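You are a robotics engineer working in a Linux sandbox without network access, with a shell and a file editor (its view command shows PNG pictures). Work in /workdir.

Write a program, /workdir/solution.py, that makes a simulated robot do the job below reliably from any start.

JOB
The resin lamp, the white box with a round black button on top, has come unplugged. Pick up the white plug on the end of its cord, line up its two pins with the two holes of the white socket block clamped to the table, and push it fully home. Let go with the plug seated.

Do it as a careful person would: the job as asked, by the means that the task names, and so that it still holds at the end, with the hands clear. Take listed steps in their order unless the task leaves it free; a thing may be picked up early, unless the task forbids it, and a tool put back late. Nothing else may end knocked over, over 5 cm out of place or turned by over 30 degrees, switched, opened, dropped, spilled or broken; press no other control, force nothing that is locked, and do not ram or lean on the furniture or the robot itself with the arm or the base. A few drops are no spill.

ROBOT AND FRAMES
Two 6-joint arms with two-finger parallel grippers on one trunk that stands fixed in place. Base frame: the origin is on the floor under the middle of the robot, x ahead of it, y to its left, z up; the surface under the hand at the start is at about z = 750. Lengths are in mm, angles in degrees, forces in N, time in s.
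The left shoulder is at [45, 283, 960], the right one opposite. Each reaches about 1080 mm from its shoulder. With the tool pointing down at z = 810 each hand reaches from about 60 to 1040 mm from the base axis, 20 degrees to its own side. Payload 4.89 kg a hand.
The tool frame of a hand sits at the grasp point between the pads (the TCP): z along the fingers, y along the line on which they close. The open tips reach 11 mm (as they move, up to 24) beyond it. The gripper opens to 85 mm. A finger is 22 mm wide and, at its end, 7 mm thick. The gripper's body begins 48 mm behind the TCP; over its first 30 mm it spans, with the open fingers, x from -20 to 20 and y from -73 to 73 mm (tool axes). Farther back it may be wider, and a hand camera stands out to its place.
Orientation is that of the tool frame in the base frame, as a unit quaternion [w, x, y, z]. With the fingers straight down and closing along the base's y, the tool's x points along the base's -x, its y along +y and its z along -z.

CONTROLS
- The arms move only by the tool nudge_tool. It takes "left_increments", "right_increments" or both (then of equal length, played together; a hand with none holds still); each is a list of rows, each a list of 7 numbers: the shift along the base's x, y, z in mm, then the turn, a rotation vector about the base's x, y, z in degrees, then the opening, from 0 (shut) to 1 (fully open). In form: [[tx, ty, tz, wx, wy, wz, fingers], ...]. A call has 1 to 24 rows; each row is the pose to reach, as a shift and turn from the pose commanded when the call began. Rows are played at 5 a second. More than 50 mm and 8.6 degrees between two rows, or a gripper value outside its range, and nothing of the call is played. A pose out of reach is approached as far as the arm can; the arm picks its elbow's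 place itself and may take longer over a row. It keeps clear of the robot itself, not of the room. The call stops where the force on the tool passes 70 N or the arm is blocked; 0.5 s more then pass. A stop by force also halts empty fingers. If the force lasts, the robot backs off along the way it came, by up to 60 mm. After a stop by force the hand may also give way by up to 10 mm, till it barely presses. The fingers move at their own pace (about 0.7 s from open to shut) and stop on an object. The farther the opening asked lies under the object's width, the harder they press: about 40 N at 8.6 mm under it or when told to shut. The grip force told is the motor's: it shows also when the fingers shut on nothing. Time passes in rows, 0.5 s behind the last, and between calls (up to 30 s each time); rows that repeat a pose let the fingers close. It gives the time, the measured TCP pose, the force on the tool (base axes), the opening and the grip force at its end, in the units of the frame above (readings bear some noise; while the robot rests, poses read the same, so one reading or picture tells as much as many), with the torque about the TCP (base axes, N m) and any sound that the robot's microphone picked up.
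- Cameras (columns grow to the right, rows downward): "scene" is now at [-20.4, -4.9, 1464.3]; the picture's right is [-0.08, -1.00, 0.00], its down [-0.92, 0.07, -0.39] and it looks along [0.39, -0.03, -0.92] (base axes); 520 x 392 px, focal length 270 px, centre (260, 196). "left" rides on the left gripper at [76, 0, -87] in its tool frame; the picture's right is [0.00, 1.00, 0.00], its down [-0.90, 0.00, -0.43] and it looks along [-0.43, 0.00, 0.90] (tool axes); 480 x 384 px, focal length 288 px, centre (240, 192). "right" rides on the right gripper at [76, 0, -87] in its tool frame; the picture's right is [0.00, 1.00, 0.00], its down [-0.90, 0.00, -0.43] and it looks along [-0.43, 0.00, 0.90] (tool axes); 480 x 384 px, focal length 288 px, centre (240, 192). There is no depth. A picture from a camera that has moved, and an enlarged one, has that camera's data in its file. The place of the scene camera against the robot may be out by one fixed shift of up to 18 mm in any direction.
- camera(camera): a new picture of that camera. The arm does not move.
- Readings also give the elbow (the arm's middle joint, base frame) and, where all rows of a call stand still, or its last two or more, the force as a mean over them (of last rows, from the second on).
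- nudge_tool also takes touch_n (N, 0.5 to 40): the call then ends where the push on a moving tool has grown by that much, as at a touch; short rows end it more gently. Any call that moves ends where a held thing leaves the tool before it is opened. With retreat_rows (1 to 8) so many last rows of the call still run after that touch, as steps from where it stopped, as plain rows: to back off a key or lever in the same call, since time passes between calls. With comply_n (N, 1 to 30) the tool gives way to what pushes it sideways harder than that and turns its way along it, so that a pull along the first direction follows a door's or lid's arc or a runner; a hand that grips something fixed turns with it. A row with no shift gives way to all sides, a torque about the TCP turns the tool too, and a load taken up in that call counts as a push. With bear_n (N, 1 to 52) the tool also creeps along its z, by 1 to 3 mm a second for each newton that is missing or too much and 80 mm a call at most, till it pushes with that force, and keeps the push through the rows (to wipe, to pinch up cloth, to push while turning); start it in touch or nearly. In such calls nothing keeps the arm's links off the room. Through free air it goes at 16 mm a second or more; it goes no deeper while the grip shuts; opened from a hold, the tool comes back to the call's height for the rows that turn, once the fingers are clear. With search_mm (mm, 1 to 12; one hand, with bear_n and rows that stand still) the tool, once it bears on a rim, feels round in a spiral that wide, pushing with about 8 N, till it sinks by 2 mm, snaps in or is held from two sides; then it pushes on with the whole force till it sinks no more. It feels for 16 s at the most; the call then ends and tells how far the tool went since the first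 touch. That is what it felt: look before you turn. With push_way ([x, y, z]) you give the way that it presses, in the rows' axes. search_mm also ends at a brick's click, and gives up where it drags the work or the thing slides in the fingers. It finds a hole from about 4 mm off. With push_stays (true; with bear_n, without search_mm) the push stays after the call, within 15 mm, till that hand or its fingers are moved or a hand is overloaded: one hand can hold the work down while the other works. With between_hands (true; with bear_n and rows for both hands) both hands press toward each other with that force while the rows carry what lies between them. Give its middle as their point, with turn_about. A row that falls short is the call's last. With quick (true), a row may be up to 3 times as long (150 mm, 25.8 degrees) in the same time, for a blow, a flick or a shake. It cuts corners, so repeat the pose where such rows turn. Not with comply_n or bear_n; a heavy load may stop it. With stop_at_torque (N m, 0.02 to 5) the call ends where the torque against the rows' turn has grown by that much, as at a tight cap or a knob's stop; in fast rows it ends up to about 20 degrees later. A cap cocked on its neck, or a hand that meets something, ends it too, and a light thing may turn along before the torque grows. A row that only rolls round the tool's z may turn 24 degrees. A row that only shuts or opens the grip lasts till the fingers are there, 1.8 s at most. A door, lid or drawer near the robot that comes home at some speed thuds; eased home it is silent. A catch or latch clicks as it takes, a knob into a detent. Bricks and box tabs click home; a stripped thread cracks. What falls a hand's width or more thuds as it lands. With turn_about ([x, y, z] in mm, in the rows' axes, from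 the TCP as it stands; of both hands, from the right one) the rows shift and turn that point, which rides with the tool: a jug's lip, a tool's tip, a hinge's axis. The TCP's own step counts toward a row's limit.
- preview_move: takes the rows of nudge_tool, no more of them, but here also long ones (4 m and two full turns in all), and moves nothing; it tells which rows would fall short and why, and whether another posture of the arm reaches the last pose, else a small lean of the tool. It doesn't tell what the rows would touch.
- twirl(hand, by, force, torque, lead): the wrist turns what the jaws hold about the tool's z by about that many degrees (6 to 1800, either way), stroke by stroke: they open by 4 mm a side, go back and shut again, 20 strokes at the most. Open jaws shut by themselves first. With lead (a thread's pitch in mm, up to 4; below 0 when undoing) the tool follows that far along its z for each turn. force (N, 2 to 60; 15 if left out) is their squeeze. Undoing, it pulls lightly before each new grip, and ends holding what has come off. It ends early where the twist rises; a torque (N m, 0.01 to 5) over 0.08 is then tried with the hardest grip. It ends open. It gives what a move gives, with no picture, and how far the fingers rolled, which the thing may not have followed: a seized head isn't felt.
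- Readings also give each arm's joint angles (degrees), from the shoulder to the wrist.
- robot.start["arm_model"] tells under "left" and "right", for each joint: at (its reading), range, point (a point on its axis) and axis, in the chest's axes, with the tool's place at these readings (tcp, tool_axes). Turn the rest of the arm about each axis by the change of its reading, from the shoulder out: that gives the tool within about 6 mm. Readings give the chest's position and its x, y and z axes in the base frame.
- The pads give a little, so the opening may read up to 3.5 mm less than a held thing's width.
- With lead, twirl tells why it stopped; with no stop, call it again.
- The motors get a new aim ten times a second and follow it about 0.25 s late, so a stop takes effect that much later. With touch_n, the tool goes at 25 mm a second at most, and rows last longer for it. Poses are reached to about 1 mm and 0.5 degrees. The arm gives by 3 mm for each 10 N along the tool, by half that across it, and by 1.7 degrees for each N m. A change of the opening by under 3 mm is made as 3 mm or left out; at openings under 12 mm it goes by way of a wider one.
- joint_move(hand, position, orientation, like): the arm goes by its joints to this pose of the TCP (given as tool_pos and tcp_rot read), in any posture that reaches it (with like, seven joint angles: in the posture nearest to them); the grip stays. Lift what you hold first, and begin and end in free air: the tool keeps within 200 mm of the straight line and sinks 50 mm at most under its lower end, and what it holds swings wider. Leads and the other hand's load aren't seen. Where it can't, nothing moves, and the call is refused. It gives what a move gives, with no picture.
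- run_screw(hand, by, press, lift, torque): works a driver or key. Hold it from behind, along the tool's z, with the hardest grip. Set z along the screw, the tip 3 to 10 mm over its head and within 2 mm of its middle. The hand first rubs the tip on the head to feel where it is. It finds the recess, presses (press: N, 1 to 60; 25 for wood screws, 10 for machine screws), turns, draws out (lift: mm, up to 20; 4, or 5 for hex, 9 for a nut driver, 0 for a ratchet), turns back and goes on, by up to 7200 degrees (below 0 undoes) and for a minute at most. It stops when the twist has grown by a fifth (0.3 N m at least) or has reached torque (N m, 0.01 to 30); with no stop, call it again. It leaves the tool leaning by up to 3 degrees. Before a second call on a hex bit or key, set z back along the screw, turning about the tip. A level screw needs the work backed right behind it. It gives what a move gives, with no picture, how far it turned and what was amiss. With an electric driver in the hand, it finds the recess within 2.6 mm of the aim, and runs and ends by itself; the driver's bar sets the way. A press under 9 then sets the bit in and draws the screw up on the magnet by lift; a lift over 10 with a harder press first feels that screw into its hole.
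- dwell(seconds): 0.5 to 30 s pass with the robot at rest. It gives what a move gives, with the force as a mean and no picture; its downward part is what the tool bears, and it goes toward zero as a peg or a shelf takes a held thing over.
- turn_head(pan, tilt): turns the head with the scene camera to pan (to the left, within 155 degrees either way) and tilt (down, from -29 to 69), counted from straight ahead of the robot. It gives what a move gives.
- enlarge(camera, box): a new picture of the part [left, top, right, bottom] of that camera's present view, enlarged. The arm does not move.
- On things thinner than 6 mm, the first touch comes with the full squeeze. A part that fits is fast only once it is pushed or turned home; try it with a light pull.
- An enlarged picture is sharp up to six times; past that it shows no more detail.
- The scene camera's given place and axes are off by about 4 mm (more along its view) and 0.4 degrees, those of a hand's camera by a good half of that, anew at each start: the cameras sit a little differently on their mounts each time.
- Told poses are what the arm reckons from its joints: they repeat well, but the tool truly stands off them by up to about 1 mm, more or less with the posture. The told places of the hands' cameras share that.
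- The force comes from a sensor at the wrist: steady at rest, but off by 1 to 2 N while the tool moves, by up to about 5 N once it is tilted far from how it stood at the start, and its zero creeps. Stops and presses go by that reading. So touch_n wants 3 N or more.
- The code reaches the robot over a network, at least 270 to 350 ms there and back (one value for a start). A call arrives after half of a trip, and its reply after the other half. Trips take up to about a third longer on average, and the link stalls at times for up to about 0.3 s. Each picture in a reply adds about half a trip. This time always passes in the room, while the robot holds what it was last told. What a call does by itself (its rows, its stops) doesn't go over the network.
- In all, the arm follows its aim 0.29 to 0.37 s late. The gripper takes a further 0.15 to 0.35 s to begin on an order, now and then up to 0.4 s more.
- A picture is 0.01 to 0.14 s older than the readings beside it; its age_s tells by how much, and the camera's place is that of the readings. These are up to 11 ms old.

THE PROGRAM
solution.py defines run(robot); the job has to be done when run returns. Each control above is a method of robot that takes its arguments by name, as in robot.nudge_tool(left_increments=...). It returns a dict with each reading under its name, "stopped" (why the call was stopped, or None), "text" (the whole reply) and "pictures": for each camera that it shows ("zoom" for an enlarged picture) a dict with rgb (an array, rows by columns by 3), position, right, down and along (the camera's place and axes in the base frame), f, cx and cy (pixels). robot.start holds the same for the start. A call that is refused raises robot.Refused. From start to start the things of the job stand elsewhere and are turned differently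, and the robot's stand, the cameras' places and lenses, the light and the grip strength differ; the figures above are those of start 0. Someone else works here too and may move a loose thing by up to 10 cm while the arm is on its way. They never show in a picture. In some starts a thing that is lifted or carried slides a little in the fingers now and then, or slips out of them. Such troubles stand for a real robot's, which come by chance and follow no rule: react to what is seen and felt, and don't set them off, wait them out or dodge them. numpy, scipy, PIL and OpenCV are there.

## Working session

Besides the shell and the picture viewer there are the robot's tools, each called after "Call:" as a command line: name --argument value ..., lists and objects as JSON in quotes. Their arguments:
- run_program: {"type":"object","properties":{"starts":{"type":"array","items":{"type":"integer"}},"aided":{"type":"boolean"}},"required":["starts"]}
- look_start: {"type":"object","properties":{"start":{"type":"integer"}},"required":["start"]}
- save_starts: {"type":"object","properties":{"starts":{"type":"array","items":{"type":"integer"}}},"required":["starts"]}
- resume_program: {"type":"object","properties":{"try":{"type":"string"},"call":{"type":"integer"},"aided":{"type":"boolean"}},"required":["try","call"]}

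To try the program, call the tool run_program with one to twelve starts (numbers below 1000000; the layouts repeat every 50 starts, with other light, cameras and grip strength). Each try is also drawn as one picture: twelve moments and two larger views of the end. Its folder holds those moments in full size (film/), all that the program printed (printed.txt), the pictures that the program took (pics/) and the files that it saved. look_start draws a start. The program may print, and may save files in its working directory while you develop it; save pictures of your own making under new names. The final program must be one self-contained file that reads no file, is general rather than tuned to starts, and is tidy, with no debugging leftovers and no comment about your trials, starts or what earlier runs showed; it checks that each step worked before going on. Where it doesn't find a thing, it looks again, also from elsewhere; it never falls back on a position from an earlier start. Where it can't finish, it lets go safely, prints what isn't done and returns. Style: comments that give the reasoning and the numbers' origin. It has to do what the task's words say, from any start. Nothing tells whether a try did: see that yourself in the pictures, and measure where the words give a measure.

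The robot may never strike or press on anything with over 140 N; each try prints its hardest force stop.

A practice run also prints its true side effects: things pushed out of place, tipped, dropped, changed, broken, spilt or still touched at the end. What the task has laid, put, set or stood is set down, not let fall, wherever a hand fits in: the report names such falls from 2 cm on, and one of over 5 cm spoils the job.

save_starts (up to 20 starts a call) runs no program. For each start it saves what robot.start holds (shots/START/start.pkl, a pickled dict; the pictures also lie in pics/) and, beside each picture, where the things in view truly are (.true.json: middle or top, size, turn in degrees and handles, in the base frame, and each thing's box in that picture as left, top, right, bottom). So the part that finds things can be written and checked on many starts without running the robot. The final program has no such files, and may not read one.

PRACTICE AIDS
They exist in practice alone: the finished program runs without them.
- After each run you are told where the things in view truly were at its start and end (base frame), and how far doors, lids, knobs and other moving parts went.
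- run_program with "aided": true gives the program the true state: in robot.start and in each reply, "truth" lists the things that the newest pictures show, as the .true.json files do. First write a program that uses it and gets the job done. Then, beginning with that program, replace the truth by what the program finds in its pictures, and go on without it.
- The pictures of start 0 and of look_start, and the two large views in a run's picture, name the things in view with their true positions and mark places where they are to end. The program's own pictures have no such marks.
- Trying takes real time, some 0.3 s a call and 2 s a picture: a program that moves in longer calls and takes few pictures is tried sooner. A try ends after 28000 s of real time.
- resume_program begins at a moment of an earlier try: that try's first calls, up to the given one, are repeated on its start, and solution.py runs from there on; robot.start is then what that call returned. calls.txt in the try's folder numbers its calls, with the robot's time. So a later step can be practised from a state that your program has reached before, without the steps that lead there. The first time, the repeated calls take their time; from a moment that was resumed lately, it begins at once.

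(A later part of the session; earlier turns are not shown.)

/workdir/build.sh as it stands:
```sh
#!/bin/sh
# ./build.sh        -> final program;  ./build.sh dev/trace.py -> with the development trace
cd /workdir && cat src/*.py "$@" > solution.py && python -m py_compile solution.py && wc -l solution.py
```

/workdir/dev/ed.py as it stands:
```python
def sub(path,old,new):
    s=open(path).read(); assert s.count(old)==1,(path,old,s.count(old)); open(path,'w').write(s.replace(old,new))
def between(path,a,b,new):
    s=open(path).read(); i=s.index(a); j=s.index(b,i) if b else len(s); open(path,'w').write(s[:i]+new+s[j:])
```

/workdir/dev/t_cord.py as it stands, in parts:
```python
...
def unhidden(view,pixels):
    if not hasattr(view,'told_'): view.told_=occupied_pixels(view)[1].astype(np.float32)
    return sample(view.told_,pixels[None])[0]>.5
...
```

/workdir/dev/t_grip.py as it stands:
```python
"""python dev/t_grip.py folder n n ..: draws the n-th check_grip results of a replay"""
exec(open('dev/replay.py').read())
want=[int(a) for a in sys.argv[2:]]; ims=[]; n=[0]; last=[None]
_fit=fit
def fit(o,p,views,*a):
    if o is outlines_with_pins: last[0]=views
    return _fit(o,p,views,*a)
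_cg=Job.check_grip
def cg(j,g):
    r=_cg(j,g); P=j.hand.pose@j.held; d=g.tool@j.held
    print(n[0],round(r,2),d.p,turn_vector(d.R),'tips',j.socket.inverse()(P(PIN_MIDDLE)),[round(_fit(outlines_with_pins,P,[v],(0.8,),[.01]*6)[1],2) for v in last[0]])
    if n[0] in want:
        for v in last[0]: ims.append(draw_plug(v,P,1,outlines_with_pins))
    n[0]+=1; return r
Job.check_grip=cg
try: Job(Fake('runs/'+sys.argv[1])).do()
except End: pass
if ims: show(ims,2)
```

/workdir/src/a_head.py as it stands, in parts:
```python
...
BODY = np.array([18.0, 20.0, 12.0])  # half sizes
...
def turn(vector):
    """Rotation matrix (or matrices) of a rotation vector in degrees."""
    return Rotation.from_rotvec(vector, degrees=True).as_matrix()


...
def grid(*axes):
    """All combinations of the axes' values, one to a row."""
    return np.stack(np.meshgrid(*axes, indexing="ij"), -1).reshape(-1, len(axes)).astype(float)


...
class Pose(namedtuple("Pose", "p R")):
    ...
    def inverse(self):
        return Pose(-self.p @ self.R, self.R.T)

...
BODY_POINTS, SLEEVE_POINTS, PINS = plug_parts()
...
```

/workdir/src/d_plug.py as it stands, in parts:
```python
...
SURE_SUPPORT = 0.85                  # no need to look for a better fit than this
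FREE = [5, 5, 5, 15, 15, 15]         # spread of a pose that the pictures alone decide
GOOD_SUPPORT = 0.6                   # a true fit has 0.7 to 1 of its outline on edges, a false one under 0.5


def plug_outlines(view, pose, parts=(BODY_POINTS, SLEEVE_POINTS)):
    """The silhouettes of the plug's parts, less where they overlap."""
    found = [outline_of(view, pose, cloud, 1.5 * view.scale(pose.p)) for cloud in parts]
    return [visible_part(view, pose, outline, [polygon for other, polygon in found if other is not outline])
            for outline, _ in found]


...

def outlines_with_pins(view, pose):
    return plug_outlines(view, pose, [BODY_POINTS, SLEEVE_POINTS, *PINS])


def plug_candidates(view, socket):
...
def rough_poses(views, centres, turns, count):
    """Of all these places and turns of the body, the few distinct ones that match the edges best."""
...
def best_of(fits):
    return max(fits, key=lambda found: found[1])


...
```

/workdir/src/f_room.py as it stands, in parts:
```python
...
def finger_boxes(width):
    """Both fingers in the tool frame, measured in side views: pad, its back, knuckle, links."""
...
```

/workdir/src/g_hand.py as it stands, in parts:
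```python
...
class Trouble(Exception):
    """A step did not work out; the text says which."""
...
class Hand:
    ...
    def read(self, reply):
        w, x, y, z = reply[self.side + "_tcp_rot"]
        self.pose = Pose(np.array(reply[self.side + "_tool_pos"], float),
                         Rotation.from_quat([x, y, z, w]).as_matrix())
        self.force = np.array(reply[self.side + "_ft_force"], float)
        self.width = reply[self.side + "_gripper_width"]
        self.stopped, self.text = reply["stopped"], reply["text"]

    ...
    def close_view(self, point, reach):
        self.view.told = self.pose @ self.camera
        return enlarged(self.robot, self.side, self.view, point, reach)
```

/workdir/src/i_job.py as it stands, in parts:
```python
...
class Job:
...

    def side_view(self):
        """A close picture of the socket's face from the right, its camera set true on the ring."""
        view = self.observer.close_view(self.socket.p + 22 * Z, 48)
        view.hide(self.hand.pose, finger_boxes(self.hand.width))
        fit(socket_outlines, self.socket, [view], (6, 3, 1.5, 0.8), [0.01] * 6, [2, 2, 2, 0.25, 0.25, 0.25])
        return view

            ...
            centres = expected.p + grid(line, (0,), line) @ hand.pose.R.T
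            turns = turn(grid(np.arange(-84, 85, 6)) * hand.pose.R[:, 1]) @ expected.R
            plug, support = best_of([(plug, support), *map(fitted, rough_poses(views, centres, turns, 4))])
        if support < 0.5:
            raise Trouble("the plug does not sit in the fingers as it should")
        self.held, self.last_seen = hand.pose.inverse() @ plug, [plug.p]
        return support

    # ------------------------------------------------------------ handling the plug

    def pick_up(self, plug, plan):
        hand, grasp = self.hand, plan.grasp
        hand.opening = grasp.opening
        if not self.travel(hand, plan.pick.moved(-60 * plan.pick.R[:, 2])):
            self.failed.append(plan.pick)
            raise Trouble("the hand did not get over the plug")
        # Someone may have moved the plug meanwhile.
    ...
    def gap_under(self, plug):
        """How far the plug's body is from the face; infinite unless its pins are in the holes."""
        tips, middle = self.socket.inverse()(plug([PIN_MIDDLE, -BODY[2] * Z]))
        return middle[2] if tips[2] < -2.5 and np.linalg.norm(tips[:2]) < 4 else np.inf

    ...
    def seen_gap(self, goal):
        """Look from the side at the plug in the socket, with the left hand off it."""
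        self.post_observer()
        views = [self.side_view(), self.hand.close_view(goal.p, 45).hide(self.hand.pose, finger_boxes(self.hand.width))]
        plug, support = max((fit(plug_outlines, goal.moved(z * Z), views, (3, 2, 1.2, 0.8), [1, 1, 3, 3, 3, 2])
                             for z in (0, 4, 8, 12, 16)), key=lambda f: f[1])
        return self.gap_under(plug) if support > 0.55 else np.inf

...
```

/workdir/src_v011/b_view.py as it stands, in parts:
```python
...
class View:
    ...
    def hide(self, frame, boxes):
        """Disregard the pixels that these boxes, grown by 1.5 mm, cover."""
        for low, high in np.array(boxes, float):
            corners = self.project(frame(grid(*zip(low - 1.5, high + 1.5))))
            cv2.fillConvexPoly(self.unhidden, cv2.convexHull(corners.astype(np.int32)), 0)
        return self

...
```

View /workdir/pics/b.png

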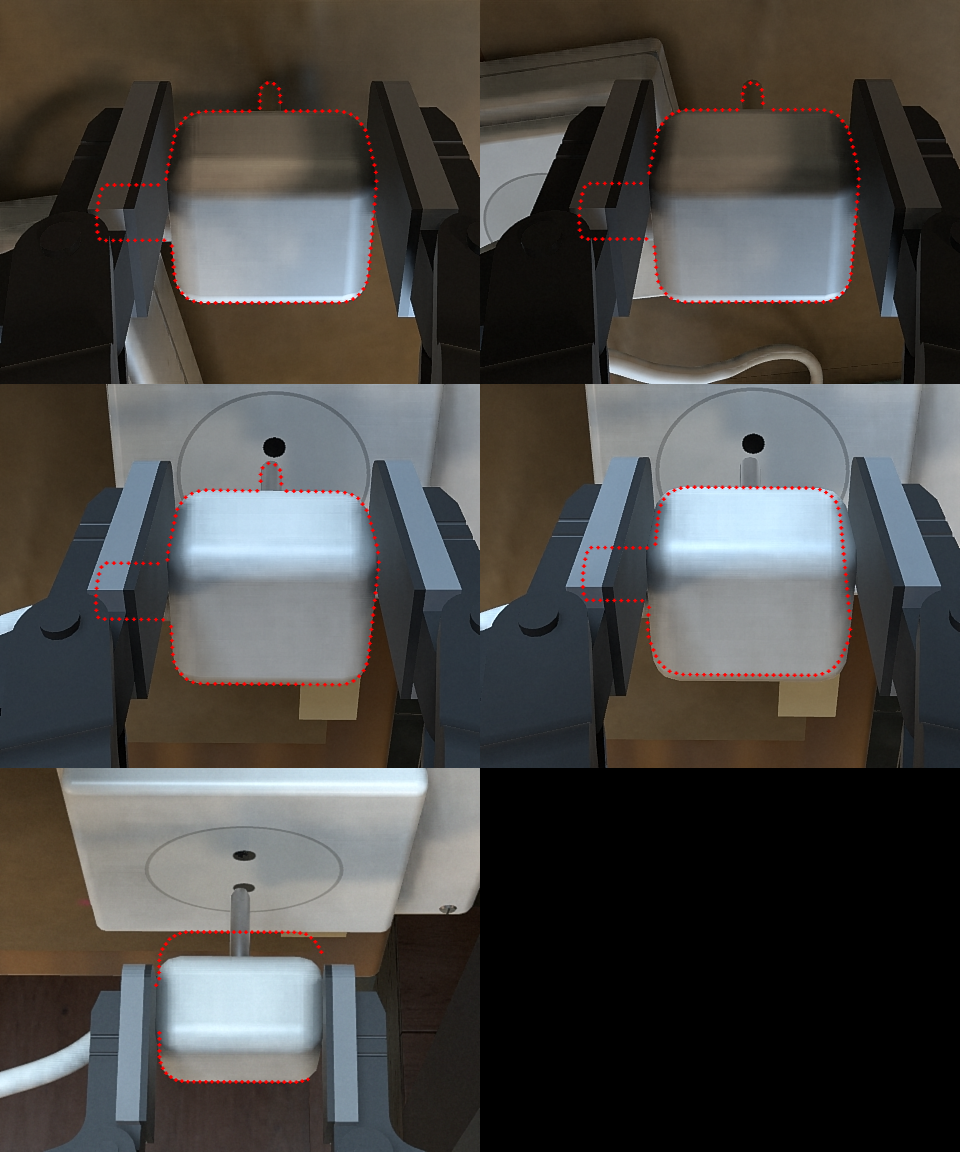

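View /workdir/pics/a.png

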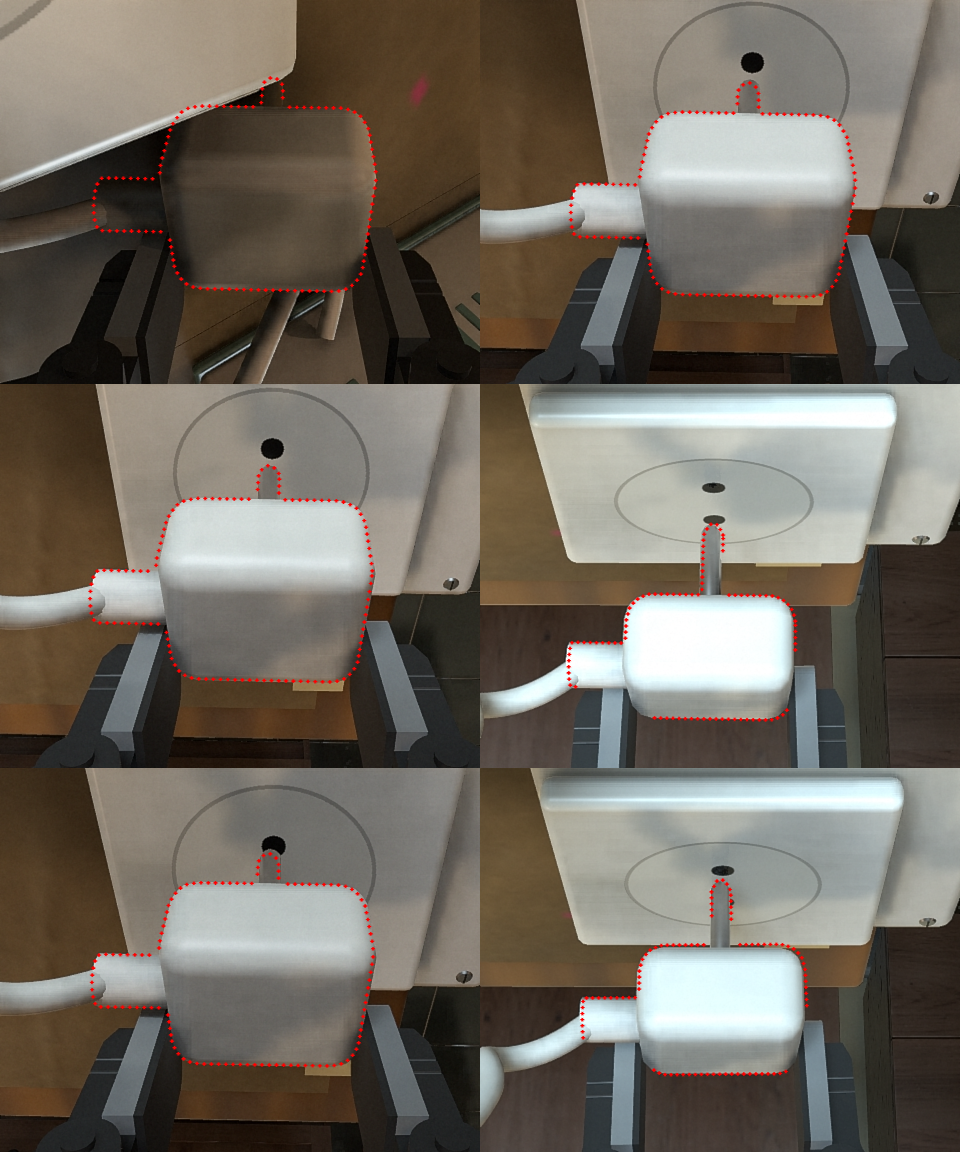

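```bash
cd /workdir && cat dev/ed.py && python - <<'E'
exec(open('dev/ed.py').read())
sub('src/d_plug.py','''def outlines_with_pins(view, pose):
    return plug_outlines(view, pose, [BODY_POINTS, SLEEVE_POINTS, *PINS])
''','''def outlines_with_pins(view, pose):
    """Body and pins, for a held plug: a finger may hide the sleeve."""
    return plug_outlines(view, pose, [SLEEVE_POINTS, BODY_POINTS, *PINS])[1:]
''')
between('src/i_job.py','    def side_view(self):','    # ------------------------------------------------------------ handling the plug','''    def socket_pair(self, plug):
        """Close pictures of a plug at the socket from both hands, each camera set true on the ring and the holes."""
        own, side = self.hand.close_view(plug.p - 5 * Z, 44), self.observer.close_view(self.socket.p + 22 * Z, 48)
        fingers = self.hand.pose, finger_boxes(self.hand.width)
        # The left camera's mount is known; what is left is the arm's own error of up to a millimetre.
        own.mount = own.mount.copy()
        fit(socket_outlines, self.socket, [own.hide(*fingers).hide(plug, [(-BODY, BODY)])], (2, 1.2, 0.8),
            FIXED, [0.7, 0.7, 0.7, 0.05, 0.05, 0.05])
        own.unhidden[:] = 1
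        fit(socket_outlines, self.socket, [side.hide(*fingers)], (6, 3, 1.5, 0.8), FIXED, [2, 2, 2, 0.25, 0.25, 0.25])
        return [own, side]

    def check_grip(self, grasp):
        """Measure anew how the plug sits in the fingers: it may slide, or turn between the pads."""
        hand = self.hand
        if hand.width < grasp.width - 6:
            self.held = None
            raise Trouble("the plug slipped out of the fingers")
        expected = hand.pose @ self.held
        views = self.socket_pair(expected) if self.watching else [hand.close_view(expected.p - 3 * Z, 40)]

        def fitted(guess):
            return fit(outlines_with_pins, guess, views, (4, 3, 2, 1.2, 0.8), [3, 3, 3, 6, 6, 6])

        plug, support = fitted(expected)
        if support < SURE_SUPPORT:
            # Flat pads let it shift only along their faces, and turn only about the line between them.
            line = np.arange(-14, 15, 2)
            centres = expected.p + grid(line, (0,), line) @ hand.pose.R.T
            turns = turn(grid(np.arange(-84, 85, 6)) * hand.pose.R[:, 1]) @ expected.R
            other, other_support = best_of(map(fitted, rough_poses(views, centres, turns, 4)))
            # It takes a clearly better fit to believe in a jump.
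            if other_support > support + 0.08:
                plug, support = other, other_support
        if support < 0.5:
            raise Trouble("the plug does not sit in the fingers as it should")
        self.held, self.last_seen = hand.pose.inverse() @ plug, [plug.p]
        return support

''')
sub('src/i_job.py','''        views = [self.side_view(), self.hand.close_view(goal.p, 45).hide(self.hand.pose, finger_boxes(self.hand.width))]
''','''        views = self.socket_pair(goal)
''')
sub('src/d_plug.py','''FREE = [5, 5, 5, 15, 15, 15]         # spread of a pose that the pictures alone decide
''','''FREE = [5, 5, 5, 15, 15, 15]         # spread of a pose that the pictures alone decide
FIXED = [0.01] * 6
''')
E
sed -i 's/for v in last\[0\]\])/for v in last[0]],last[0][0].mount-j.hand.view.mount)/' dev/t_grip.py
for s in 18 5 10 24; do echo == $s; python dev/t_grip.py 014_start$s; done
```

```text
def sub(path,old,new):
    s=open(path).read(); assert s.count(old)==1,(path,old,s.count(old)); open(path,'w').write(s.replace(old,new))
def between(path,a,b,new):
    s=open(path).read(); i=s.index(a); j=s.index(b,i) if b else len(s); open(path,'w').write(s[:i]+new+s[j:])
== 18
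0 0.94 [ 0.13 -0.03 -0.28] [-0.05 -1.2   0.07] tips [ 81.78  62.52 -42.99] [0.94] [0. 0. 0. 0. 0. 0.]
1 0.95 [ 0.05 -0.17 -0.83] [ 0.08 -0.94  0.18] tips [82.06 63.2  39.02] [0.95] [0. 0. 0. 0. 0. 0.]
2 0.91 [ 0.99  0.1  -0.58] [-0.15 -1.32 -0.82] tips [89.31 -0.14 40.39] [0.92] [0. 0. 0. 0. 0. 0.]
3 0.9 [ 1.15  0.32 -0.02] [-0.3  -0.84 -0.82] tips [0.45 0.08 9.78] [0.9] [0. 0. 0. 0. 0. 0.]
4 0.89 [ 1.18 -0.22 -0.72] [-0.1  -0.11 -0.81] tips [ 0.88 -0.29  9.08] [0.82, 0.97] [-0.51 -0.35  0.15  0.   -0.01  0.  ]
5 0.92 [ 1.93 -0.37 -0.22] [-0.29  0.02 -0.74] tips [  0.22 -15.48  16.75] [0.95, 0.87] [0. 0. 0. 0. 0. 0.]
6 0.88 [ 0.69 -0.62 -0.66] [-0.06  2.14 -0.4 ] tips [ 0.49 -2.96  4.14] [0.87, 0.89] [-0.37 -0.28  0.23  0.   -0.01  0.  ]
7 0.89 [ 0.41 -0.26 -0.29] [ 0.22  2.65 -0.08] tips [-0.52 -0.2   3.59] [0.9, 0.87] [-0.5  -0.24  0.07  0.   -0.01  0.  ]
8 0.87 [ 0.26 -0.48 -0.3 ] [ 0.25  3.01 -0.08] tips [-0.01 -1.81 -6.23] [0.86, 0.85] [-0.47 -0.07  0.1   0.   -0.01  0.  ]
== 5
0 0.87 [-0.17 -0.43 -0.8 ] [ 1.87 -1.11  0.11] tips [ 63.89 -82.37 -42.32] [0.89] [0. 0. 0. 0. 0. 0.]
1 0.93 [-0.4  -0.33 -1.28] [ 1.05  0.91 -0.07] tips [ 64.16 -80.82  38.67] [0.94] [0. 0. 0. 0. 0. 0.]
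2 0.98 [-1.12  0.5  -1.8 ] [ 0.36 -0.25 -1.25] tips [89.25  0.41 38.75] [0.98] [0. 0. 0. 0. 0. 0.]
3 0.94 [-1.25  0.73 -2.03] [-0.03 -0.19 -1.45] tips [ 0.19  0.37 10.22] [0.94] [0. 0. 0. 0. 0. 0.]
4 0.93 [-0.79 -0.05 -2.1 ] [ 0.73  1.92 -0.8 ] tips [ 0.57 -0.3  10.18] [0.91, 0.99] [-0.71  0.29  0.44 -0.   -0.01 -0.  ]
5 0.9 [-0.6   0.04 -1.96] [ 1.13  2.43 -0.54] tips [ 0.68 -0.36  3.34] [0.82, 1.0] [-0.7   0.19  0.4  -0.   -0.01 -0.  ]
== 10
0 0.9 [-0.64 -0.05 -0.19] [ 0.48  0.79 -0.35] tips [227.95 -17.91 -42.58] [0.91] [0. 0. 0. 0. 0. 0.]
1 0.96 [-0.49 -0.51 -0.54] [-0.6   1.56 -0.43] tips [227.82 -17.41  58.36] [0.96] [0. 0. 0. 0. 0. 0.]
2 0.95 [ 0.17 -0.21  1.02] [-0.3   7.93 -0.73] tips [90.06 -3.1  60.32] [0.96] [0. 0. 0. 0. 0. 0.]
3 0.98 [0.08 0.11 0.57] [ 0.5  11.7  -0.57] tips [-0.06 -1.92  9.92] [0.97] [0. 0. 0. 0. 0. 0.]
4 0.87 [-0.09 -0.06 -0.44] [-0.08  7.18 -0.77] tips [0.4  0.51 8.85] [0.75, 1.0] [-0.22  0.08  0.05 -0.   -0.   -0.  ]
5 0.98 [ 0.1  -0.14 -0.05] [-0.12  7.11 -0.7 ] tips [0.25 0.25 4.31] [0.98, 0.99] [-0.07  0.24  0.07 -0.   -0.    0.  ]
6 0.91 [ 0.35 -0.22  0.25] [-0.05 10.26 -0.69] tips [-0.1  -1.54 -6.22] [0.97, 0.85] [-0.09  0.34  0.09 -0.   -0.    0.  ]
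== 24
0 0.95 [ 0.57  0.5  -0.55] [-1.85  0.44 -0.38] tips [ 230.77 -231.53  -42.55] [0.95] [0. 0. 0. 0. 0. 0.]
1 0.97 [ 0.54  0.5  -0.6 ] [-2.07 -0.19 -0.27] tips [ 230.7  -231.13   63.28] [0.98] [0. 0. 0. 0. 0. 0.]
2 0.98 [-0.4   0.64 -0.36] [-1.81  0.23 -0.92] tips [90.18 -1.17 63.07] [0.98] [0. 0. 0. 0. 0. 0.]
3 0.97 [-0.3   0.36 -0.48] [-0.2   0.27 -0.76] tips [-0.33 -0.6   9.64] [0.97] [0. 0. 0. 0. 0. 0.]
4 0.99 [-0.61  0.07 -0.74] [-0.78 -0.13 -0.67] tips [ 0.27 -0.69  9.37] [0.97, 1.0] [-0.29  0.12  0.06 -0.   -0.    0.  ]
5 0.98 [-0.72  0.1  -0.81] [-0.84 -0.21 -0.59] tips [0.47 0.15 4.4 ] [0.98, 0.98] [-0.18  0.16  0.05 -0.   -0.    0.  ]
6 0.88 [-0.47  0.11 -0.13] [ 0.22  0.41 -0.69] tips [-0.51 -0.24 -5.52] [0.98, 0.74] [-0.33  0.24  0.05 -0.   -0.    0.  ]
```

```bash
cd /workdir && python - <<'E'
exec(open('dev/ed.py').read())
sub('src/i_job.py','''        views = self.socket_pair(goal)
''','''        views = [view.hide(self.hand.pose, finger_boxes(self.hand.width)) for view in self.socket_pair(goal)]
''')
sub('src/i_job.py','np.linalg.norm(tips[:2]) < 4 else','np.linalg.norm(tips[:2]) < 8 else')
E
./build.sh dev/trace.py
```

```text
1313 solution.py
```

Call:
run_program --starts '[0,6,7,8,9,11,12,14]'

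```text
start 0: the program ran to its end; ended at 129 s after 67 calls; force stops 0; side effects: none; picture: runs/015_start0/film.png
truly, at the start (base frame, mm): resin lamp plug middle [513.0, -11.0, 771.0], turned -123.0 degrees; socket middle [355.0, 10.0, 782.0], turned 90.0 degrees; clay roller crank middle [684.0, 143.0, 874.0], turned to 0.0 degrees (shut 0.0, open 360.0); resin lamp button middle [490.0, -190.0, 843.0], slid to -0.0 (shut 0.0, open 2.0); back roller middle [656.0, 95.0, 855.0], turned to 0.0 degrees (shut 0.0, open 360.0); resin lamp middle [455.0, -240.0, 795.0], turned 90.0 degrees; resin pot lid middle [578.0, -359.0, 779.0], turned 90.0 degrees; resin lamp drawer middle [492.0, -240.0, 774.0], slid to 0.0 (shut 0.0, open 100.0); resin pot middle [578.0, -359.0, 765.0], turned 90.0 degrees; rinsing cup middle [725.0, -322.0, 788.0], turned 90.0 degrees; green paint pot lid middle [601.0, -419.0, 779.0], turned 90.0 degrees; green paint pot middle [601.0, -419.0, 765.0], turned 90.0 degrees; sponge middle [665.0, -85.0, 766.0]; yellow clay ball middle [684.0, -400.0, 763.0]; banding wheel plate middle [435.0, -465.0, 800.0], turned to -0.0 degrees (shut 0.0, open 360.0); blue paint pot lid middle [572.0, -488.0, 779.0], turned 90.0 degrees
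truly, at the end (base frame, mm): resin lamp plug middle [355.0, 10.0, 796.0], turned 90.0 degrees; socket middle [355.0, 10.0, 782.0], turned 90.0 degrees; resin lamp cord middle [397.0, -51.0, 771.0]; resin lamp button middle [490.0, -190.0, 843.0], slid to -0.0 (shut 0.0, open 2.0); banding wheel plate middle [435.0, -465.0, 800.0], turned to -0.0 degrees (shut 0.0, open 360.0); paint brush middle [391.0, -606.0, 837.0], turned 90.0 degrees; paint brush middle [426.0, -635.0, 837.0], turned 90.0 degrees; resin lamp middle [455.0, -240.0, 795.0], turned 90.0 degrees; blue paint pot lid middle [572.0, -488.0, 779.0], turned 90.0 degrees; paint brush middle [384.0, -650.0, 838.0], turned 91.0 degrees; banding wheel middle [435.0, -465.0, 770.0], turned 90.0 degrees; green paint pot lid middle [601.0, -419.0, 779.0], turned 90.0 degrees; resin pot lid middle [578.0, -359.0, 779.0], turned 90.0 degrees; blue paint pot middle [572.0, -488.0, 765.0], turned 90.0 degrees; resin lamp drawer middle [492.0, -240.0, 774.0], slid to 0.0 (shut 0.0, open 100.0); red paint pot lid middle [612.0, -542.0, 779.0], turned 90.0 degrees
truly, parts that move: clay roller crank turns from 0 (shut) to 360 (open) degrees: 0 at the start, 0 to 0 on the way, 0 at the end; resin lamp button slides from 0 (shut) to 2 (open) mm: -0 at the start, -0 to -0 on the way, -0 at the end; back roller turns from 0 (shut) to 360 (open) degrees: 0 at the start, 0 to 0 on the way, 0 at the end; resin lamp drawer slides from 0 (shut) to 100 (open) mm: 0 at the start, 0 to 0 on the way, 0 at the end; banding wheel plate turns from 0 (shut) to 360 (open) degrees: -0 at the start, -0 to -0 on the way, -0 at the end
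The plug is home.

start 6: the program ran to its end; ended at 150 s after 74 calls; force stops 0; side effects: none; picture: runs/015_start6/film.png
truly, at the start (base frame, mm): resin lamp plug middle [523.0, -87.0, 771.0], turned -113.0 degrees; socket middle [255.0, 110.0, 782.0], turned 90.0 degrees; clay roller crank middle [584.0, 243.0, 874.0], turned to 0.0 degrees (shut 0.0, open 360.0); back roller middle [556.0, 195.0, 855.0], turned to 0.0 degrees (shut 0.0, open 360.0); resin pot lid middle [478.0, -259.0, 779.0], turned 90.0 degrees; resin lamp button middle [390.0, -90.0, 843.0], slid to -0.0 (shut 0.0, open 2.0); green paint pot lid middle [501.0, -319.0, 779.0], turned 90.0 degrees; rinsing cup middle [625.0, -222.0, 788.0], turned 90.0 degrees; green paint pot middle [501.0, -319.0, 765.0], turned 90.0 degrees; resin lamp middle [355.0, -140.0, 795.0], turned 90.0 degrees; yellow clay ball middle [584.0, -300.0, 763.0]; resin lamp drawer middle [392.0, -140.0, 774.0], slid to 0.0 (shut 0.0, open 100.0); blue paint pot lid middle [472.0, -388.0, 779.0], turned 90.0 degrees; blue paint pot middle [472.0, -388.0, 765.0], turned 90.0 degrees; banding wheel plate middle [335.0, -365.0, 800.0], turned to -0.0 degrees (shut 0.0, open 360.0); clay disc middle [689.0, -271.0, 754.0], turned 90.0 degrees
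truly, at the end (base frame, mm): resin lamp plug middle [255.0, 110.0, 796.0], turned 90.0 degrees; socket middle [255.0, 110.0, 782.0], turned 90.0 degrees; resin lamp cord middle [325.0, 56.0, 777.0]; resin lamp button middle [390.0, -90.0, 843.0], slid to -0.0 (shut 0.0, open 2.0); paint brush middle [326.0, -535.0, 837.0], turned 90.0 degrees; red paint pot lid middle [512.0, -442.0, 779.0], turned 90.0 degrees; yellow paint pot lid middle [485.0, -500.0, 779.0], turned 90.0 degrees; resin lamp middle [355.0, -140.0, 795.0], turned 90.0 degrees; blue paint pot lid middle [472.0, -388.0, 779.0], turned 90.0 degrees; paint brush middle [291.0, -506.0, 837.0], turned 90.0 degrees; cone modelling tool middle [497.0, -627.0, 826.0], turned 129.0 degrees; ball modelling tool middle [487.0, -634.0, 825.0], turned 116.0 degrees; red paint pot middle [512.0, -442.0, 765.0], turned 90.0 degrees; yellow paint pot middle [485.0, -500.0, 765.0], turned 90.0 degrees; paint brush middle [284.0, -550.0, 838.0], turned 91.0 degrees; blue paint pot middle [472.0, -388.0, 765.0], turned 90.0 degrees
truly, parts that move: clay roller crank turns from 0 (shut) to 360 (open) degrees: 0 at the start, 0 to 0 on the way, 0 at the end; back roller turns from 0 (shut) to 360 (open) degrees: 0 at the start, 0 to 0 on the way, 0 at the end; resin lamp button slides from 0 (shut) to 2 (open) mm: -0 at the start, -0 to -0 on the way, -0 at the end; resin lamp drawer slides from 0 (shut) to 100 (open) mm: 0 at the start, 0 to 0 on the way, 0 at the end; banding wheel plate turns from 0 (shut) to 360 (open) degrees: -0 at the start, -0 to -0 on the way, -0 at the end
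The plug is home.

start 7: the program ran to its end; ended at 126 s after 69 calls; force stops 0; side effects: none; picture: runs/015_start7/film.png
truly, at the start (base frame, mm): resin lamp plug middle [417.0, -50.0, 771.0], turned 41.0 degrees; socket middle [305.0, 10.0, 782.0], turned 90.0 degrees; clay roller crank middle [634.0, 143.0, 874.0], turned to 0.0 degrees (shut 0.0, open 360.0); back roller middle [606.0, 95.0, 855.0], turned to 0.0 degrees (shut 0.0, open 360.0); rinsing cup middle [675.0, -322.0, 788.0], turned 90.0 degrees; green paint pot lid middle [551.0, -419.0, 779.0], turned 90.0 degrees; resin pot lid middle [528.0, -359.0, 779.0], turned 90.0 degrees; yellow clay ball middle [634.0, -400.0, 763.0]; green paint pot middle [551.0, -419.0, 765.0], turned 90.0 degrees; blue paint pot lid middle [522.0, -488.0, 779.0], turned 90.0 degrees; clay disc middle [739.0, -371.0, 754.0], turned 90.0 degrees; blue paint pot middle [522.0, -488.0, 765.0], turned 90.0 degrees; red paint pot lid middle [562.0, -542.0, 779.0], turned 90.0 degrees; clay disc middle [740.0, -441.0, 754.0], turned 90.0 degrees; red paint pot middle [562.0, -542.0, 765.0], turned 90.0 degrees; resin lamp drawer middle [442.0, -240.0, 774.0], slid to 0.0 (shut 0.0, open 100.0)
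truly, at the end (base frame, mm): resin lamp plug middle [305.0, 10.0, 796.0], turned 90.0 degrees; socket middle [305.0, 10.0, 782.0], turned 90.0 degrees; resin lamp cord middle [377.0, -36.0, 782.0]; resin lamp button middle [443.0, -188.0, 843.0], slid to -0.0 (shut 0.0, open 2.0); banding wheel plate middle [385.0, -465.0, 800.0], turned to -0.0 degrees (shut 0.0, open 360.0); resin lamp middle [407.0, -238.0, 795.0], turned 89.0 degrees; blue paint pot lid middle [522.0, -488.0, 779.0], turned 90.0 degrees; green paint pot lid middle [551.0, -419.0, 779.0], turned 90.0 degrees; paint brush middle [341.0, -606.0, 837.0], turned 90.0 degrees; paint brush middle [376.0, -635.0, 837.0], turned 90.0 degrees; resin pot lid middle [528.0, -359.0, 779.0], turned 90.0 degrees; blue paint pot middle [522.0, -488.0, 765.0], turned 90.0 degrees; red paint pot lid middle [562.0, -542.0, 779.0], turned 90.0 degrees; green paint pot middle [551.0, -419.0, 765.0], turned 90.0 degrees; banding wheel middle [385.0, -465.0, 770.0], turned 90.0 degrees; resin pot middle [528.0, -359.0, 765.0], turned 90.0 degrees
truly, parts that move: clay roller crank turns from 0 (shut) to 360 (open) degrees: 0 at the start, 0 to 0 on the way, 0 at the end; back roller turns from 0 (shut) to 360 (open) degrees: 0 at the start, 0 to 0 on the way, 0 at the end; resin lamp drawer slides from 0 (shut) to 100 (open) mm: 0 at the start, 0 to 0 on the way, 0 at the end; banding wheel plate turns from 0 (shut) to 360 (open) degrees: -0 at the start, -0 to -0 on the way, -0 at the end; resin lamp button slides from 0 (shut) to 2 (open) mm: -0 at the start, -0 to -0 on the way, -0 at the end
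The plug is home.

start 8: the program ran to its end; ended at 120 s after 68 calls; force stops 0; side effects: none; picture: runs/015_start8/film.png
truly, at the start (base frame, mm): resin lamp plug middle [393.0, 71.0, 771.0], turned 170.0 degrees; socket middle [305.0, 110.0, 782.0], turned 90.0 degrees; back roller middle [606.0, 195.0, 855.0], turned to 0.0 degrees (shut 0.0, open 360.0); resin lamp button middle [440.0, -90.0, 843.0], slid to -0.0 (shut 0.0, open 2.0); clay roller crank middle [634.0, 243.0, 874.0], turned to 0.0 degrees (shut 0.0, open 360.0); sponge middle [615.0, 15.0, 766.0]; resin lamp middle [405.0, -140.0, 795.0], turned 90.0 degrees; resin lamp drawer middle [442.0, -140.0, 774.0], slid to 0.0 (shut 0.0, open 100.0); pink polymer clay slab middle [740.0, 20.0, 754.0], turned 96.0 degrees; resin lamp cord middle [359.0, 49.0, 761.0]; rinsing cup middle [675.0, -222.0, 788.0], turned 90.0 degrees; resin pot lid middle [528.0, -259.0, 779.0], turned 90.0 degrees; resin pot middle [528.0, -259.0, 765.0], turned 90.0 degrees; green paint pot lid middle [551.0, -319.0, 779.0], turned 90.0 degrees; yellow clay ball middle [634.0, -300.0, 763.0]
truly, at the end (base frame, mm): resin lamp plug middle [305.0, 110.0, 796.0], turned 90.0 degrees; socket middle [305.0, 110.0, 782.0], turned 90.0 degrees; resin lamp cord middle [349.0, 49.0, 769.0]; paint brush middle [376.0, -535.0, 837.0], turned 90.0 degrees; paint brush middle [341.0, -506.0, 837.0], turned 90.0 degrees; resin lamp button middle [440.0, -90.0, 843.0], slid to -0.0 (shut 0.0, open 2.0); paint brush middle [334.0, -550.0, 838.0], turned 91.0 degrees; banding wheel plate middle [385.0, -365.0, 800.0], turned to -0.0 degrees (shut 0.0, open 360.0); yellow paint pot lid middle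 [535.0, -500.0, 779.0], turned 90.0 degrees; blue paint pot lid middle [522.0, -388.0, 779.0], turned 90.0 degrees; red paint pot lid middle [562.0, -442.0, 779.0], turned 90.0 degrees; cone modelling tool middle [547.0, -627.0, 826.0], turned 129.0 degrees; ball modelling tool middle [537.0, -634.0, 825.0], turned 116.0 degrees; back roller middle [606.0, 195.0, 855.0], turned to 0.0 degrees (shut 0.0, open 360.0); resin lamp middle [405.0, -140.0, 795.0], turned 90.0 degrees; yellow paint pot middle [535.0, -500.0, 765.0], turned 90.0 degrees
truly, parts that move: back roller turns from 0 (shut) to 360 (open) degrees: 0 at the start, 0 to 0 on the way, 0 at the end; resin lamp button slides from 0 (shut) to 2 (open) mm: -0 at the start, -0 to -0 on the way, -0 at the end; clay roller crank turns from 0 (shut) to 360 (open) degrees: 0 at the start, 0 to 0 on the way, 0 at the end; resin lamp drawer slides from 0 (shut) to 100 (open) mm: 0 at the start, 0 to 0 on the way, 0 at the end; banding wheel plate turns from 0 (shut) to 360 (open) degrees: -0 at the start, -0 to -0 on the way, -0 at the end
The plug is home.

start 9: the program ran to its end; ended at 145 s after 71 calls; force stops 0; side effects: none; picture: runs/015_start9/film.png
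truly, at the start (base frame, mm): resin lamp plug middle [544.0, -137.0, 771.0], turned 2.0 degrees; socket middle [305.0, 60.0, 782.0], turned 90.0 degrees; clay roller crank middle [634.0, 193.0, 874.0], turned to 0.0 degrees (shut 0.0, open 360.0); back roller middle [606.0, 145.0, 855.0], turned to 0.0 degrees (shut 0.0, open 360.0); rinsing cup middle [675.0, -272.0, 788.0], turned 90.0 degrees; resin pot lid middle [528.0, -309.0, 779.0], turned 90.0 degrees; green paint pot lid middle [551.0, -369.0, 779.0], turned 90.0 degrees; sponge middle [615.0, -35.0, 766.0]; yellow clay ball middle [634.0, -350.0, 763.0]; green paint pot middle [551.0, -369.0, 765.0], turned 90.0 degrees; blue paint pot lid middle [522.0, -438.0, 779.0], turned 90.0 degrees; clay disc middle [740.0, -320.0, 754.0], turned 90.0 degrees; clay disc middle [740.0, -390.0, 754.0], turned 90.0 degrees; resin lamp middle [405.0, -190.0, 795.0], turned 90.0 degrees; blue paint pot middle [522.0, -438.0, 765.0], turned 90.0 degrees; red paint pot lid middle [562.0, -492.0, 779.0], turned 90.0 degrees
truly, at the end (base frame, mm): resin lamp plug middle [305.0, 60.0, 796.0], turned 90.0 degrees; socket middle [305.0, 60.0, 782.0], turned 90.0 degrees; resin lamp cord middle [375.0, -4.0, 792.0]; resin lamp button middle [436.0, -138.0, 843.0], slid to -0.0 (shut 0.0, open 2.0); paint brush middle [376.0, -584.0, 837.0], turned 90.0 degrees; paint brush middle [341.0, -556.0, 837.0], turned 90.0 degrees; banding wheel plate middle [385.0, -415.0, 800.0], turned to -0.0 degrees (shut 0.0, open 360.0); blue paint pot lid middle [522.0, -438.0, 779.0], turned 90.0 degrees; red paint pot lid middle [562.0, -492.0, 779.0], turned 90.0 degrees; paint brush middle [334.0, -599.0, 838.0], turned 91.0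 degrees; resin lamp middle [403.0, -189.0, 795.0], turned 92.0 degrees; green paint pot lid middle [551.0, -369.0, 779.0], turned 90.0 degrees; yellow paint pot lid middle [535.0, -550.0, 779.0], turned 90.0 degrees; blue paint pot middle [522.0, -438.0, 765.0], turned 90.0 degrees; red paint pot middle [562.0, -492.0, 765.0], turned 90.0 degrees; banding wheel middle [385.0, -415.0, 770.0], turned 90.0 degrees
truly, parts that move: clay roller crank turns from 0 (shut) to 360 (open) degrees: 0 at the start, 0 to 0 on the way, 0 at the end; back roller turns from 0 (shut) to 360 (open) degrees: 0 at the start, 0 to 0 on the way, 0 at the end; banding wheel plate turns from 0 (shut) to 360 (open) degrees: -0 at the start, -0 to -0 on the way, -0 at the end; resin lamp button slides from 0 (shut) to 2 (open) mm: -0 at the start, -0 to -0 on the way, -0 at the end; resin lamp drawer slides from 0 (shut) to 100 (open) mm: 0 at the start, 0 to 0 on the way, 0 at the end
The plug is home.

start 11: the program ran to its end; ended at 159 s after 81 calls; force stops 0; side effects: none; picture: runs/015_start11/film.png
truly, at the start (base frame, mm): resin lamp plug middle [395.0, 39.0, 771.0], turned 173.0 degrees; socket middle [255.0, 10.0, 782.0], turned 90.0 degrees; clay roller crank middle [584.0, 143.0, 874.0], turned to 0.0 degrees (shut 0.0, open 360.0); rinsing cup middle [625.0, -322.0, 788.0], turned 90.0 degrees; resin lamp button middle [390.0, -190.0, 843.0], slid to -0.0 (shut 0.0, open 2.0); back roller middle [556.0, 95.0, 855.0], turned to 0.0 degrees (shut 0.0, open 360.0); resin pot lid middle [478.0, -359.0, 779.0], turned 90.0 degrees; yellow clay ball middle [584.0, -400.0, 763.0]; resin pot middle [478.0, -359.0, 765.0], turned 90.0 degrees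; green paint pot lid middle [501.0, -419.0, 779.0], turned 90.0 degrees; sponge middle [565.0, -85.0, 766.0]; clay disc middle [689.0, -371.0, 754.0], turned 90.0 degrees; green paint pot middle [501.0, -419.0, 765.0], turned 90.0 degrees; resin lamp middle [355.0, -240.0, 795.0], turned 90.0 degrees; pink polymer clay slab middle [690.0, -80.0, 754.0], turned 96.0 degrees; clay disc middle [690.0, -441.0, 754.0], turned 90.0 degrees
truly, at the end (base frame, mm): resin lamp plug middle [255.0, 10.0, 796.0], turned 90.0 degrees; socket middle [255.0, 10.0, 782.0], turned 90.0 degrees; resin lamp cord middle [333.0, -20.0, 783.0]; resin lamp button middle [399.0, -180.0, 843.0], slid to -0.0 (shut 0.0, open 2.0); resin lamp middle [360.0, -227.0, 795.0], turned 85.0 degrees; blue paint pot lid middle [472.0, -488.0, 779.0], turned 90.0 degrees; green paint pot lid middle [501.0, -419.0, 779.0], turned 90.0 degrees; banding wheel plate middle [335.0, -465.0, 800.0], turned to -0.0 degrees (shut 0.0, open 360.0); resin pot lid middle [478.0, -359.0, 779.0], turned 90.0 degrees; red paint pot lid middle [512.0, -542.0, 779.0], turned 90.0 degrees; blue paint pot middle [472.0, -488.0, 765.0], turned 90.0 degrees; green paint pot middle [501.0, -419.0, 765.0], turned 90.0 degrees; resin pot middle [478.0, -359.0, 765.0], turned 90.0 degrees; red paint pot middle [512.0, -542.0, 765.0], turned 90.0 degrees; resin lamp drawer middle [397.0, -230.0, 774.0], slid to 0.0 (shut 0.0, open 100.0); yellow paint pot lid middle [485.0, -600.0, 779.0], turned 90.0 degrees
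truly, parts that move: clay roller crank turns from 0 (shut) to 360 (open) degrees: 0 at the start, 0 to 0 on the way, 0 at the end; resin lamp button slides from 0 (shut) to 2 (open) mm: -0 at the start, -0 to -0 on the way, -0 at the end; back roller turns from 0 (shut) to 360 (open) degrees: 0 at the start, 0 to 0 on the way, 0 at the end; banding wheel plate turns from 0 (shut) to 360 (open) degrees: -0 at the start, -0 to -0 on the way, -0 at the end; resin lamp drawer slides from 0 (shut) to 100 (open) mm: 0 at the start, 0 to 0 on the way, 0 at the end
The plug is home.

start 12: the program ran to its end; ended at 225 s after 114 calls; force stops 0; side effects: none; picture: runs/015_start12/film.png
truly, at the start (base frame, mm): resin lamp plug middle [443.0, 72.0, 772.0], turned -103.0 degrees; socket middle [355.0, 110.0, 782.0], turned 90.0 degrees; resin lamp button middle [490.0, -90.0, 843.0], slid to -0.0 (shut 0.0, open 2.0); back roller middle [656.0, 195.0, 855.0], turned to 0.0 degrees (shut 0.0, open 360.0); clay roller crank middle [684.0, 243.0, 874.0], turned to 0.0 degrees (shut 0.0, open 360.0); sponge middle [665.0, 15.0, 766.0]; resin lamp middle [455.0, -140.0, 795.0], turned 90.0 degrees; resin lamp drawer middle [492.0, -140.0, 774.0], slid to 0.0 (shut 0.0, open 100.0); resin lamp cord middle [406.0, 43.0, 762.0]; pink polymer clay slab middle [790.0, 20.0, 754.0], turned 96.0 degrees; resin pot lid middle [578.0, -259.0, 779.0], turned 90.0 degrees; rinsing cup middle [725.0, -222.0, 788.0], turned 90.0 degrees; resin pot middle [578.0, -259.0, 765.0], turned 90.0 degrees
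truly, at the end (base frame, mm): resin lamp plug middle [355.0, 110.0, 796.0], turned 90.0 degrees; socket middle [355.0, 110.0, 782.0], turned 90.0 degrees; resin lamp cord middle [396.0, 44.0, 770.0]; paint brush middle [426.0, -535.0, 837.0], turned 90.0 degrees; paint brush middle [391.0, -506.0, 837.0], turned 90.0 degrees; resin lamp button middle [490.0, -90.0, 843.0], slid to -0.0 (shut 0.0, open 2.0); paint brush middle [384.0, -550.0, 838.0], turned 91.0 degrees; banding wheel plate middle [435.0, -365.0, 800.0], turned to -0.0 degrees (shut 0.0, open 360.0); resin lamp middle [455.0, -140.0, 795.0], turned 90.0 degrees; brush cup middle [400.0, -530.0, 795.0], turned 90.0 degrees; blue paint pot lid middle [572.0, -388.0, 779.0], turned 90.0 degrees; yellow paint pot lid middle [585.0, -500.0, 779.0], turned 90.0 degrees; red paint pot lid middle [612.0, -442.0, 779.0], turned 90.0 degrees; back roller middle [656.0, 195.0, 855.0], turned to 0.0 degrees (shut 0.0, open 360.0); cone modelling tool middle [597.0, -627.0, 826.0], turned 129.0 degrees; ball modelling tool middle [587.0, -634.0, 825.0], turned 116.0 degrees
truly, parts that move: resin lamp button slides from 0 (shut) to 2 (open) mm: -0 at the start, -0 to -0 on the way, -0 at the end; back roller turns from 0 (shut) to 360 (open) degrees: 0 at the start, 0 to 0 on the way, 0 at the end; clay roller crank turns from 0 (shut) to 360 (open) degrees: 0 at the start, 0 to 0 on the way, 0 at the end; resin lamp drawer slides from 0 (shut) to 100 (open) mm: 0 at the start, 0 to 0 on the way, 0 at the end; banding wheel plate turns from 0 (shut) to 360 (open) degrees: -0 at the start, -0 to -0 on the way, -0 at the end
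Starting over: the cord or something else held the plug back.
The plug is home.

start 14: the program ran to its end; ended at 138 s after 74 calls; force stops 0; side effects: none; picture: runs/015_start14/film.png
truly, at the start (base frame, mm): resin lamp plug middle [443.0, -29.0, 771.0], turned 178.0 degrees; socket middle [355.0, 10.0, 782.0], turned 90.0 degrees; resin lamp button middle [490.0, -190.0, 843.0], slid to -0.0 (shut 0.0, open 2.0); resin lamp middle [455.0, -240.0, 795.0], turned 90.0 degrees; resin lamp drawer middle [492.0, -240.0, 774.0], slid to 0.0 (shut 0.0, open 100.0); sponge middle [665.0, -85.0, 766.0]; clay roller crank middle [684.0, 143.0, 874.0], turned to 0.0 degrees (shut 0.0, open 360.0); back roller middle [656.0, 95.0, 855.0], turned to 0.0 degrees (shut 0.0, open 360.0); resin lamp cord middle [408.0, -50.0, 761.0]; resin pot lid middle [578.0, -359.0, 779.0], turned 90.0 degrees; resin pot middle [578.0, -359.0, 765.0], turned 90.0 degrees; rinsing cup middle [725.0, -322.0, 788.0], turned 90.0 degrees; pink polymer clay slab middle [790.0, -80.0, 754.0], turned 96.0 degrees; green paint pot lid middle [601.0, -419.0, 779.0], turned 90.0 degrees; green paint pot middle [601.0, -419.0, 765.0], turned 90.0 degrees; yellow clay ball middle [684.0, -400.0, 763.0]
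truly, at the end (base frame, mm): resin lamp plug middle [355.0, 10.0, 796.0], turned 90.0 degrees; socket middle [355.0, 10.0, 782.0], turned 90.0 degrees; resin lamp cord middle [399.0, -52.0, 769.0]; resin lamp button middle [490.0, -190.0, 843.0], slid to -0.0 (shut 0.0, open 2.0); banding wheel plate middle [435.0, -465.0, 800.0], turned to -0.0 degrees (shut 0.0, open 360.0); paint brush middle [391.0, -606.0, 837.0], turned 90.0 degrees; paint brush middle [426.0, -635.0, 837.0], turned 90.0 degrees; resin lamp middle [455.0, -240.0, 795.0], turned 90.0 degrees; blue paint pot lid middle [572.0, -488.0, 779.0], turned 90.0 degrees; banding wheel middle [435.0, -465.0, 770.0], turned 90.0 degrees; paint brush middle [384.0, -650.0, 838.0], turned 91.0 degrees; green paint pot lid middle [601.0, -419.0, 779.0], turned 90.0 degrees; resin pot lid middle [578.0, -359.0, 779.0], turned 90.0 degrees; blue paint pot middle [572.0, -488.0, 765.0], turned 90.0 degrees; resin lamp drawer middle [492.0, -240.0, 774.0], slid to 0.0 (shut 0.0, open 100.0); red paint pot lid middle [612.0, -542.0, 779.0], turned 90.0 degrees
truly, parts that move: resin lamp button slides from 0 (shut) to 2 (open) mm: -0 at the start, -0 to -0 on the way, -0 at the end; resin lamp drawer slides from 0 (shut) to 100 (open) mm: 0 at the start, 0 to 0 on the way, 0 at the end; clay roller crank turns from 0 (shut) to 360 (open) degrees: 0 at the start, 0 to 0 on the way, 0 at the end; back roller turns from 0 (shut) to 360 (open) degrees: 0 at the start, 0 to 0 on the way, 0 at the end; banding wheel plate turns from 0 (shut) to 360 (open) degrees: -0 at the start, -0 to -0 on the way, -0 at the end
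The plug is home.
```

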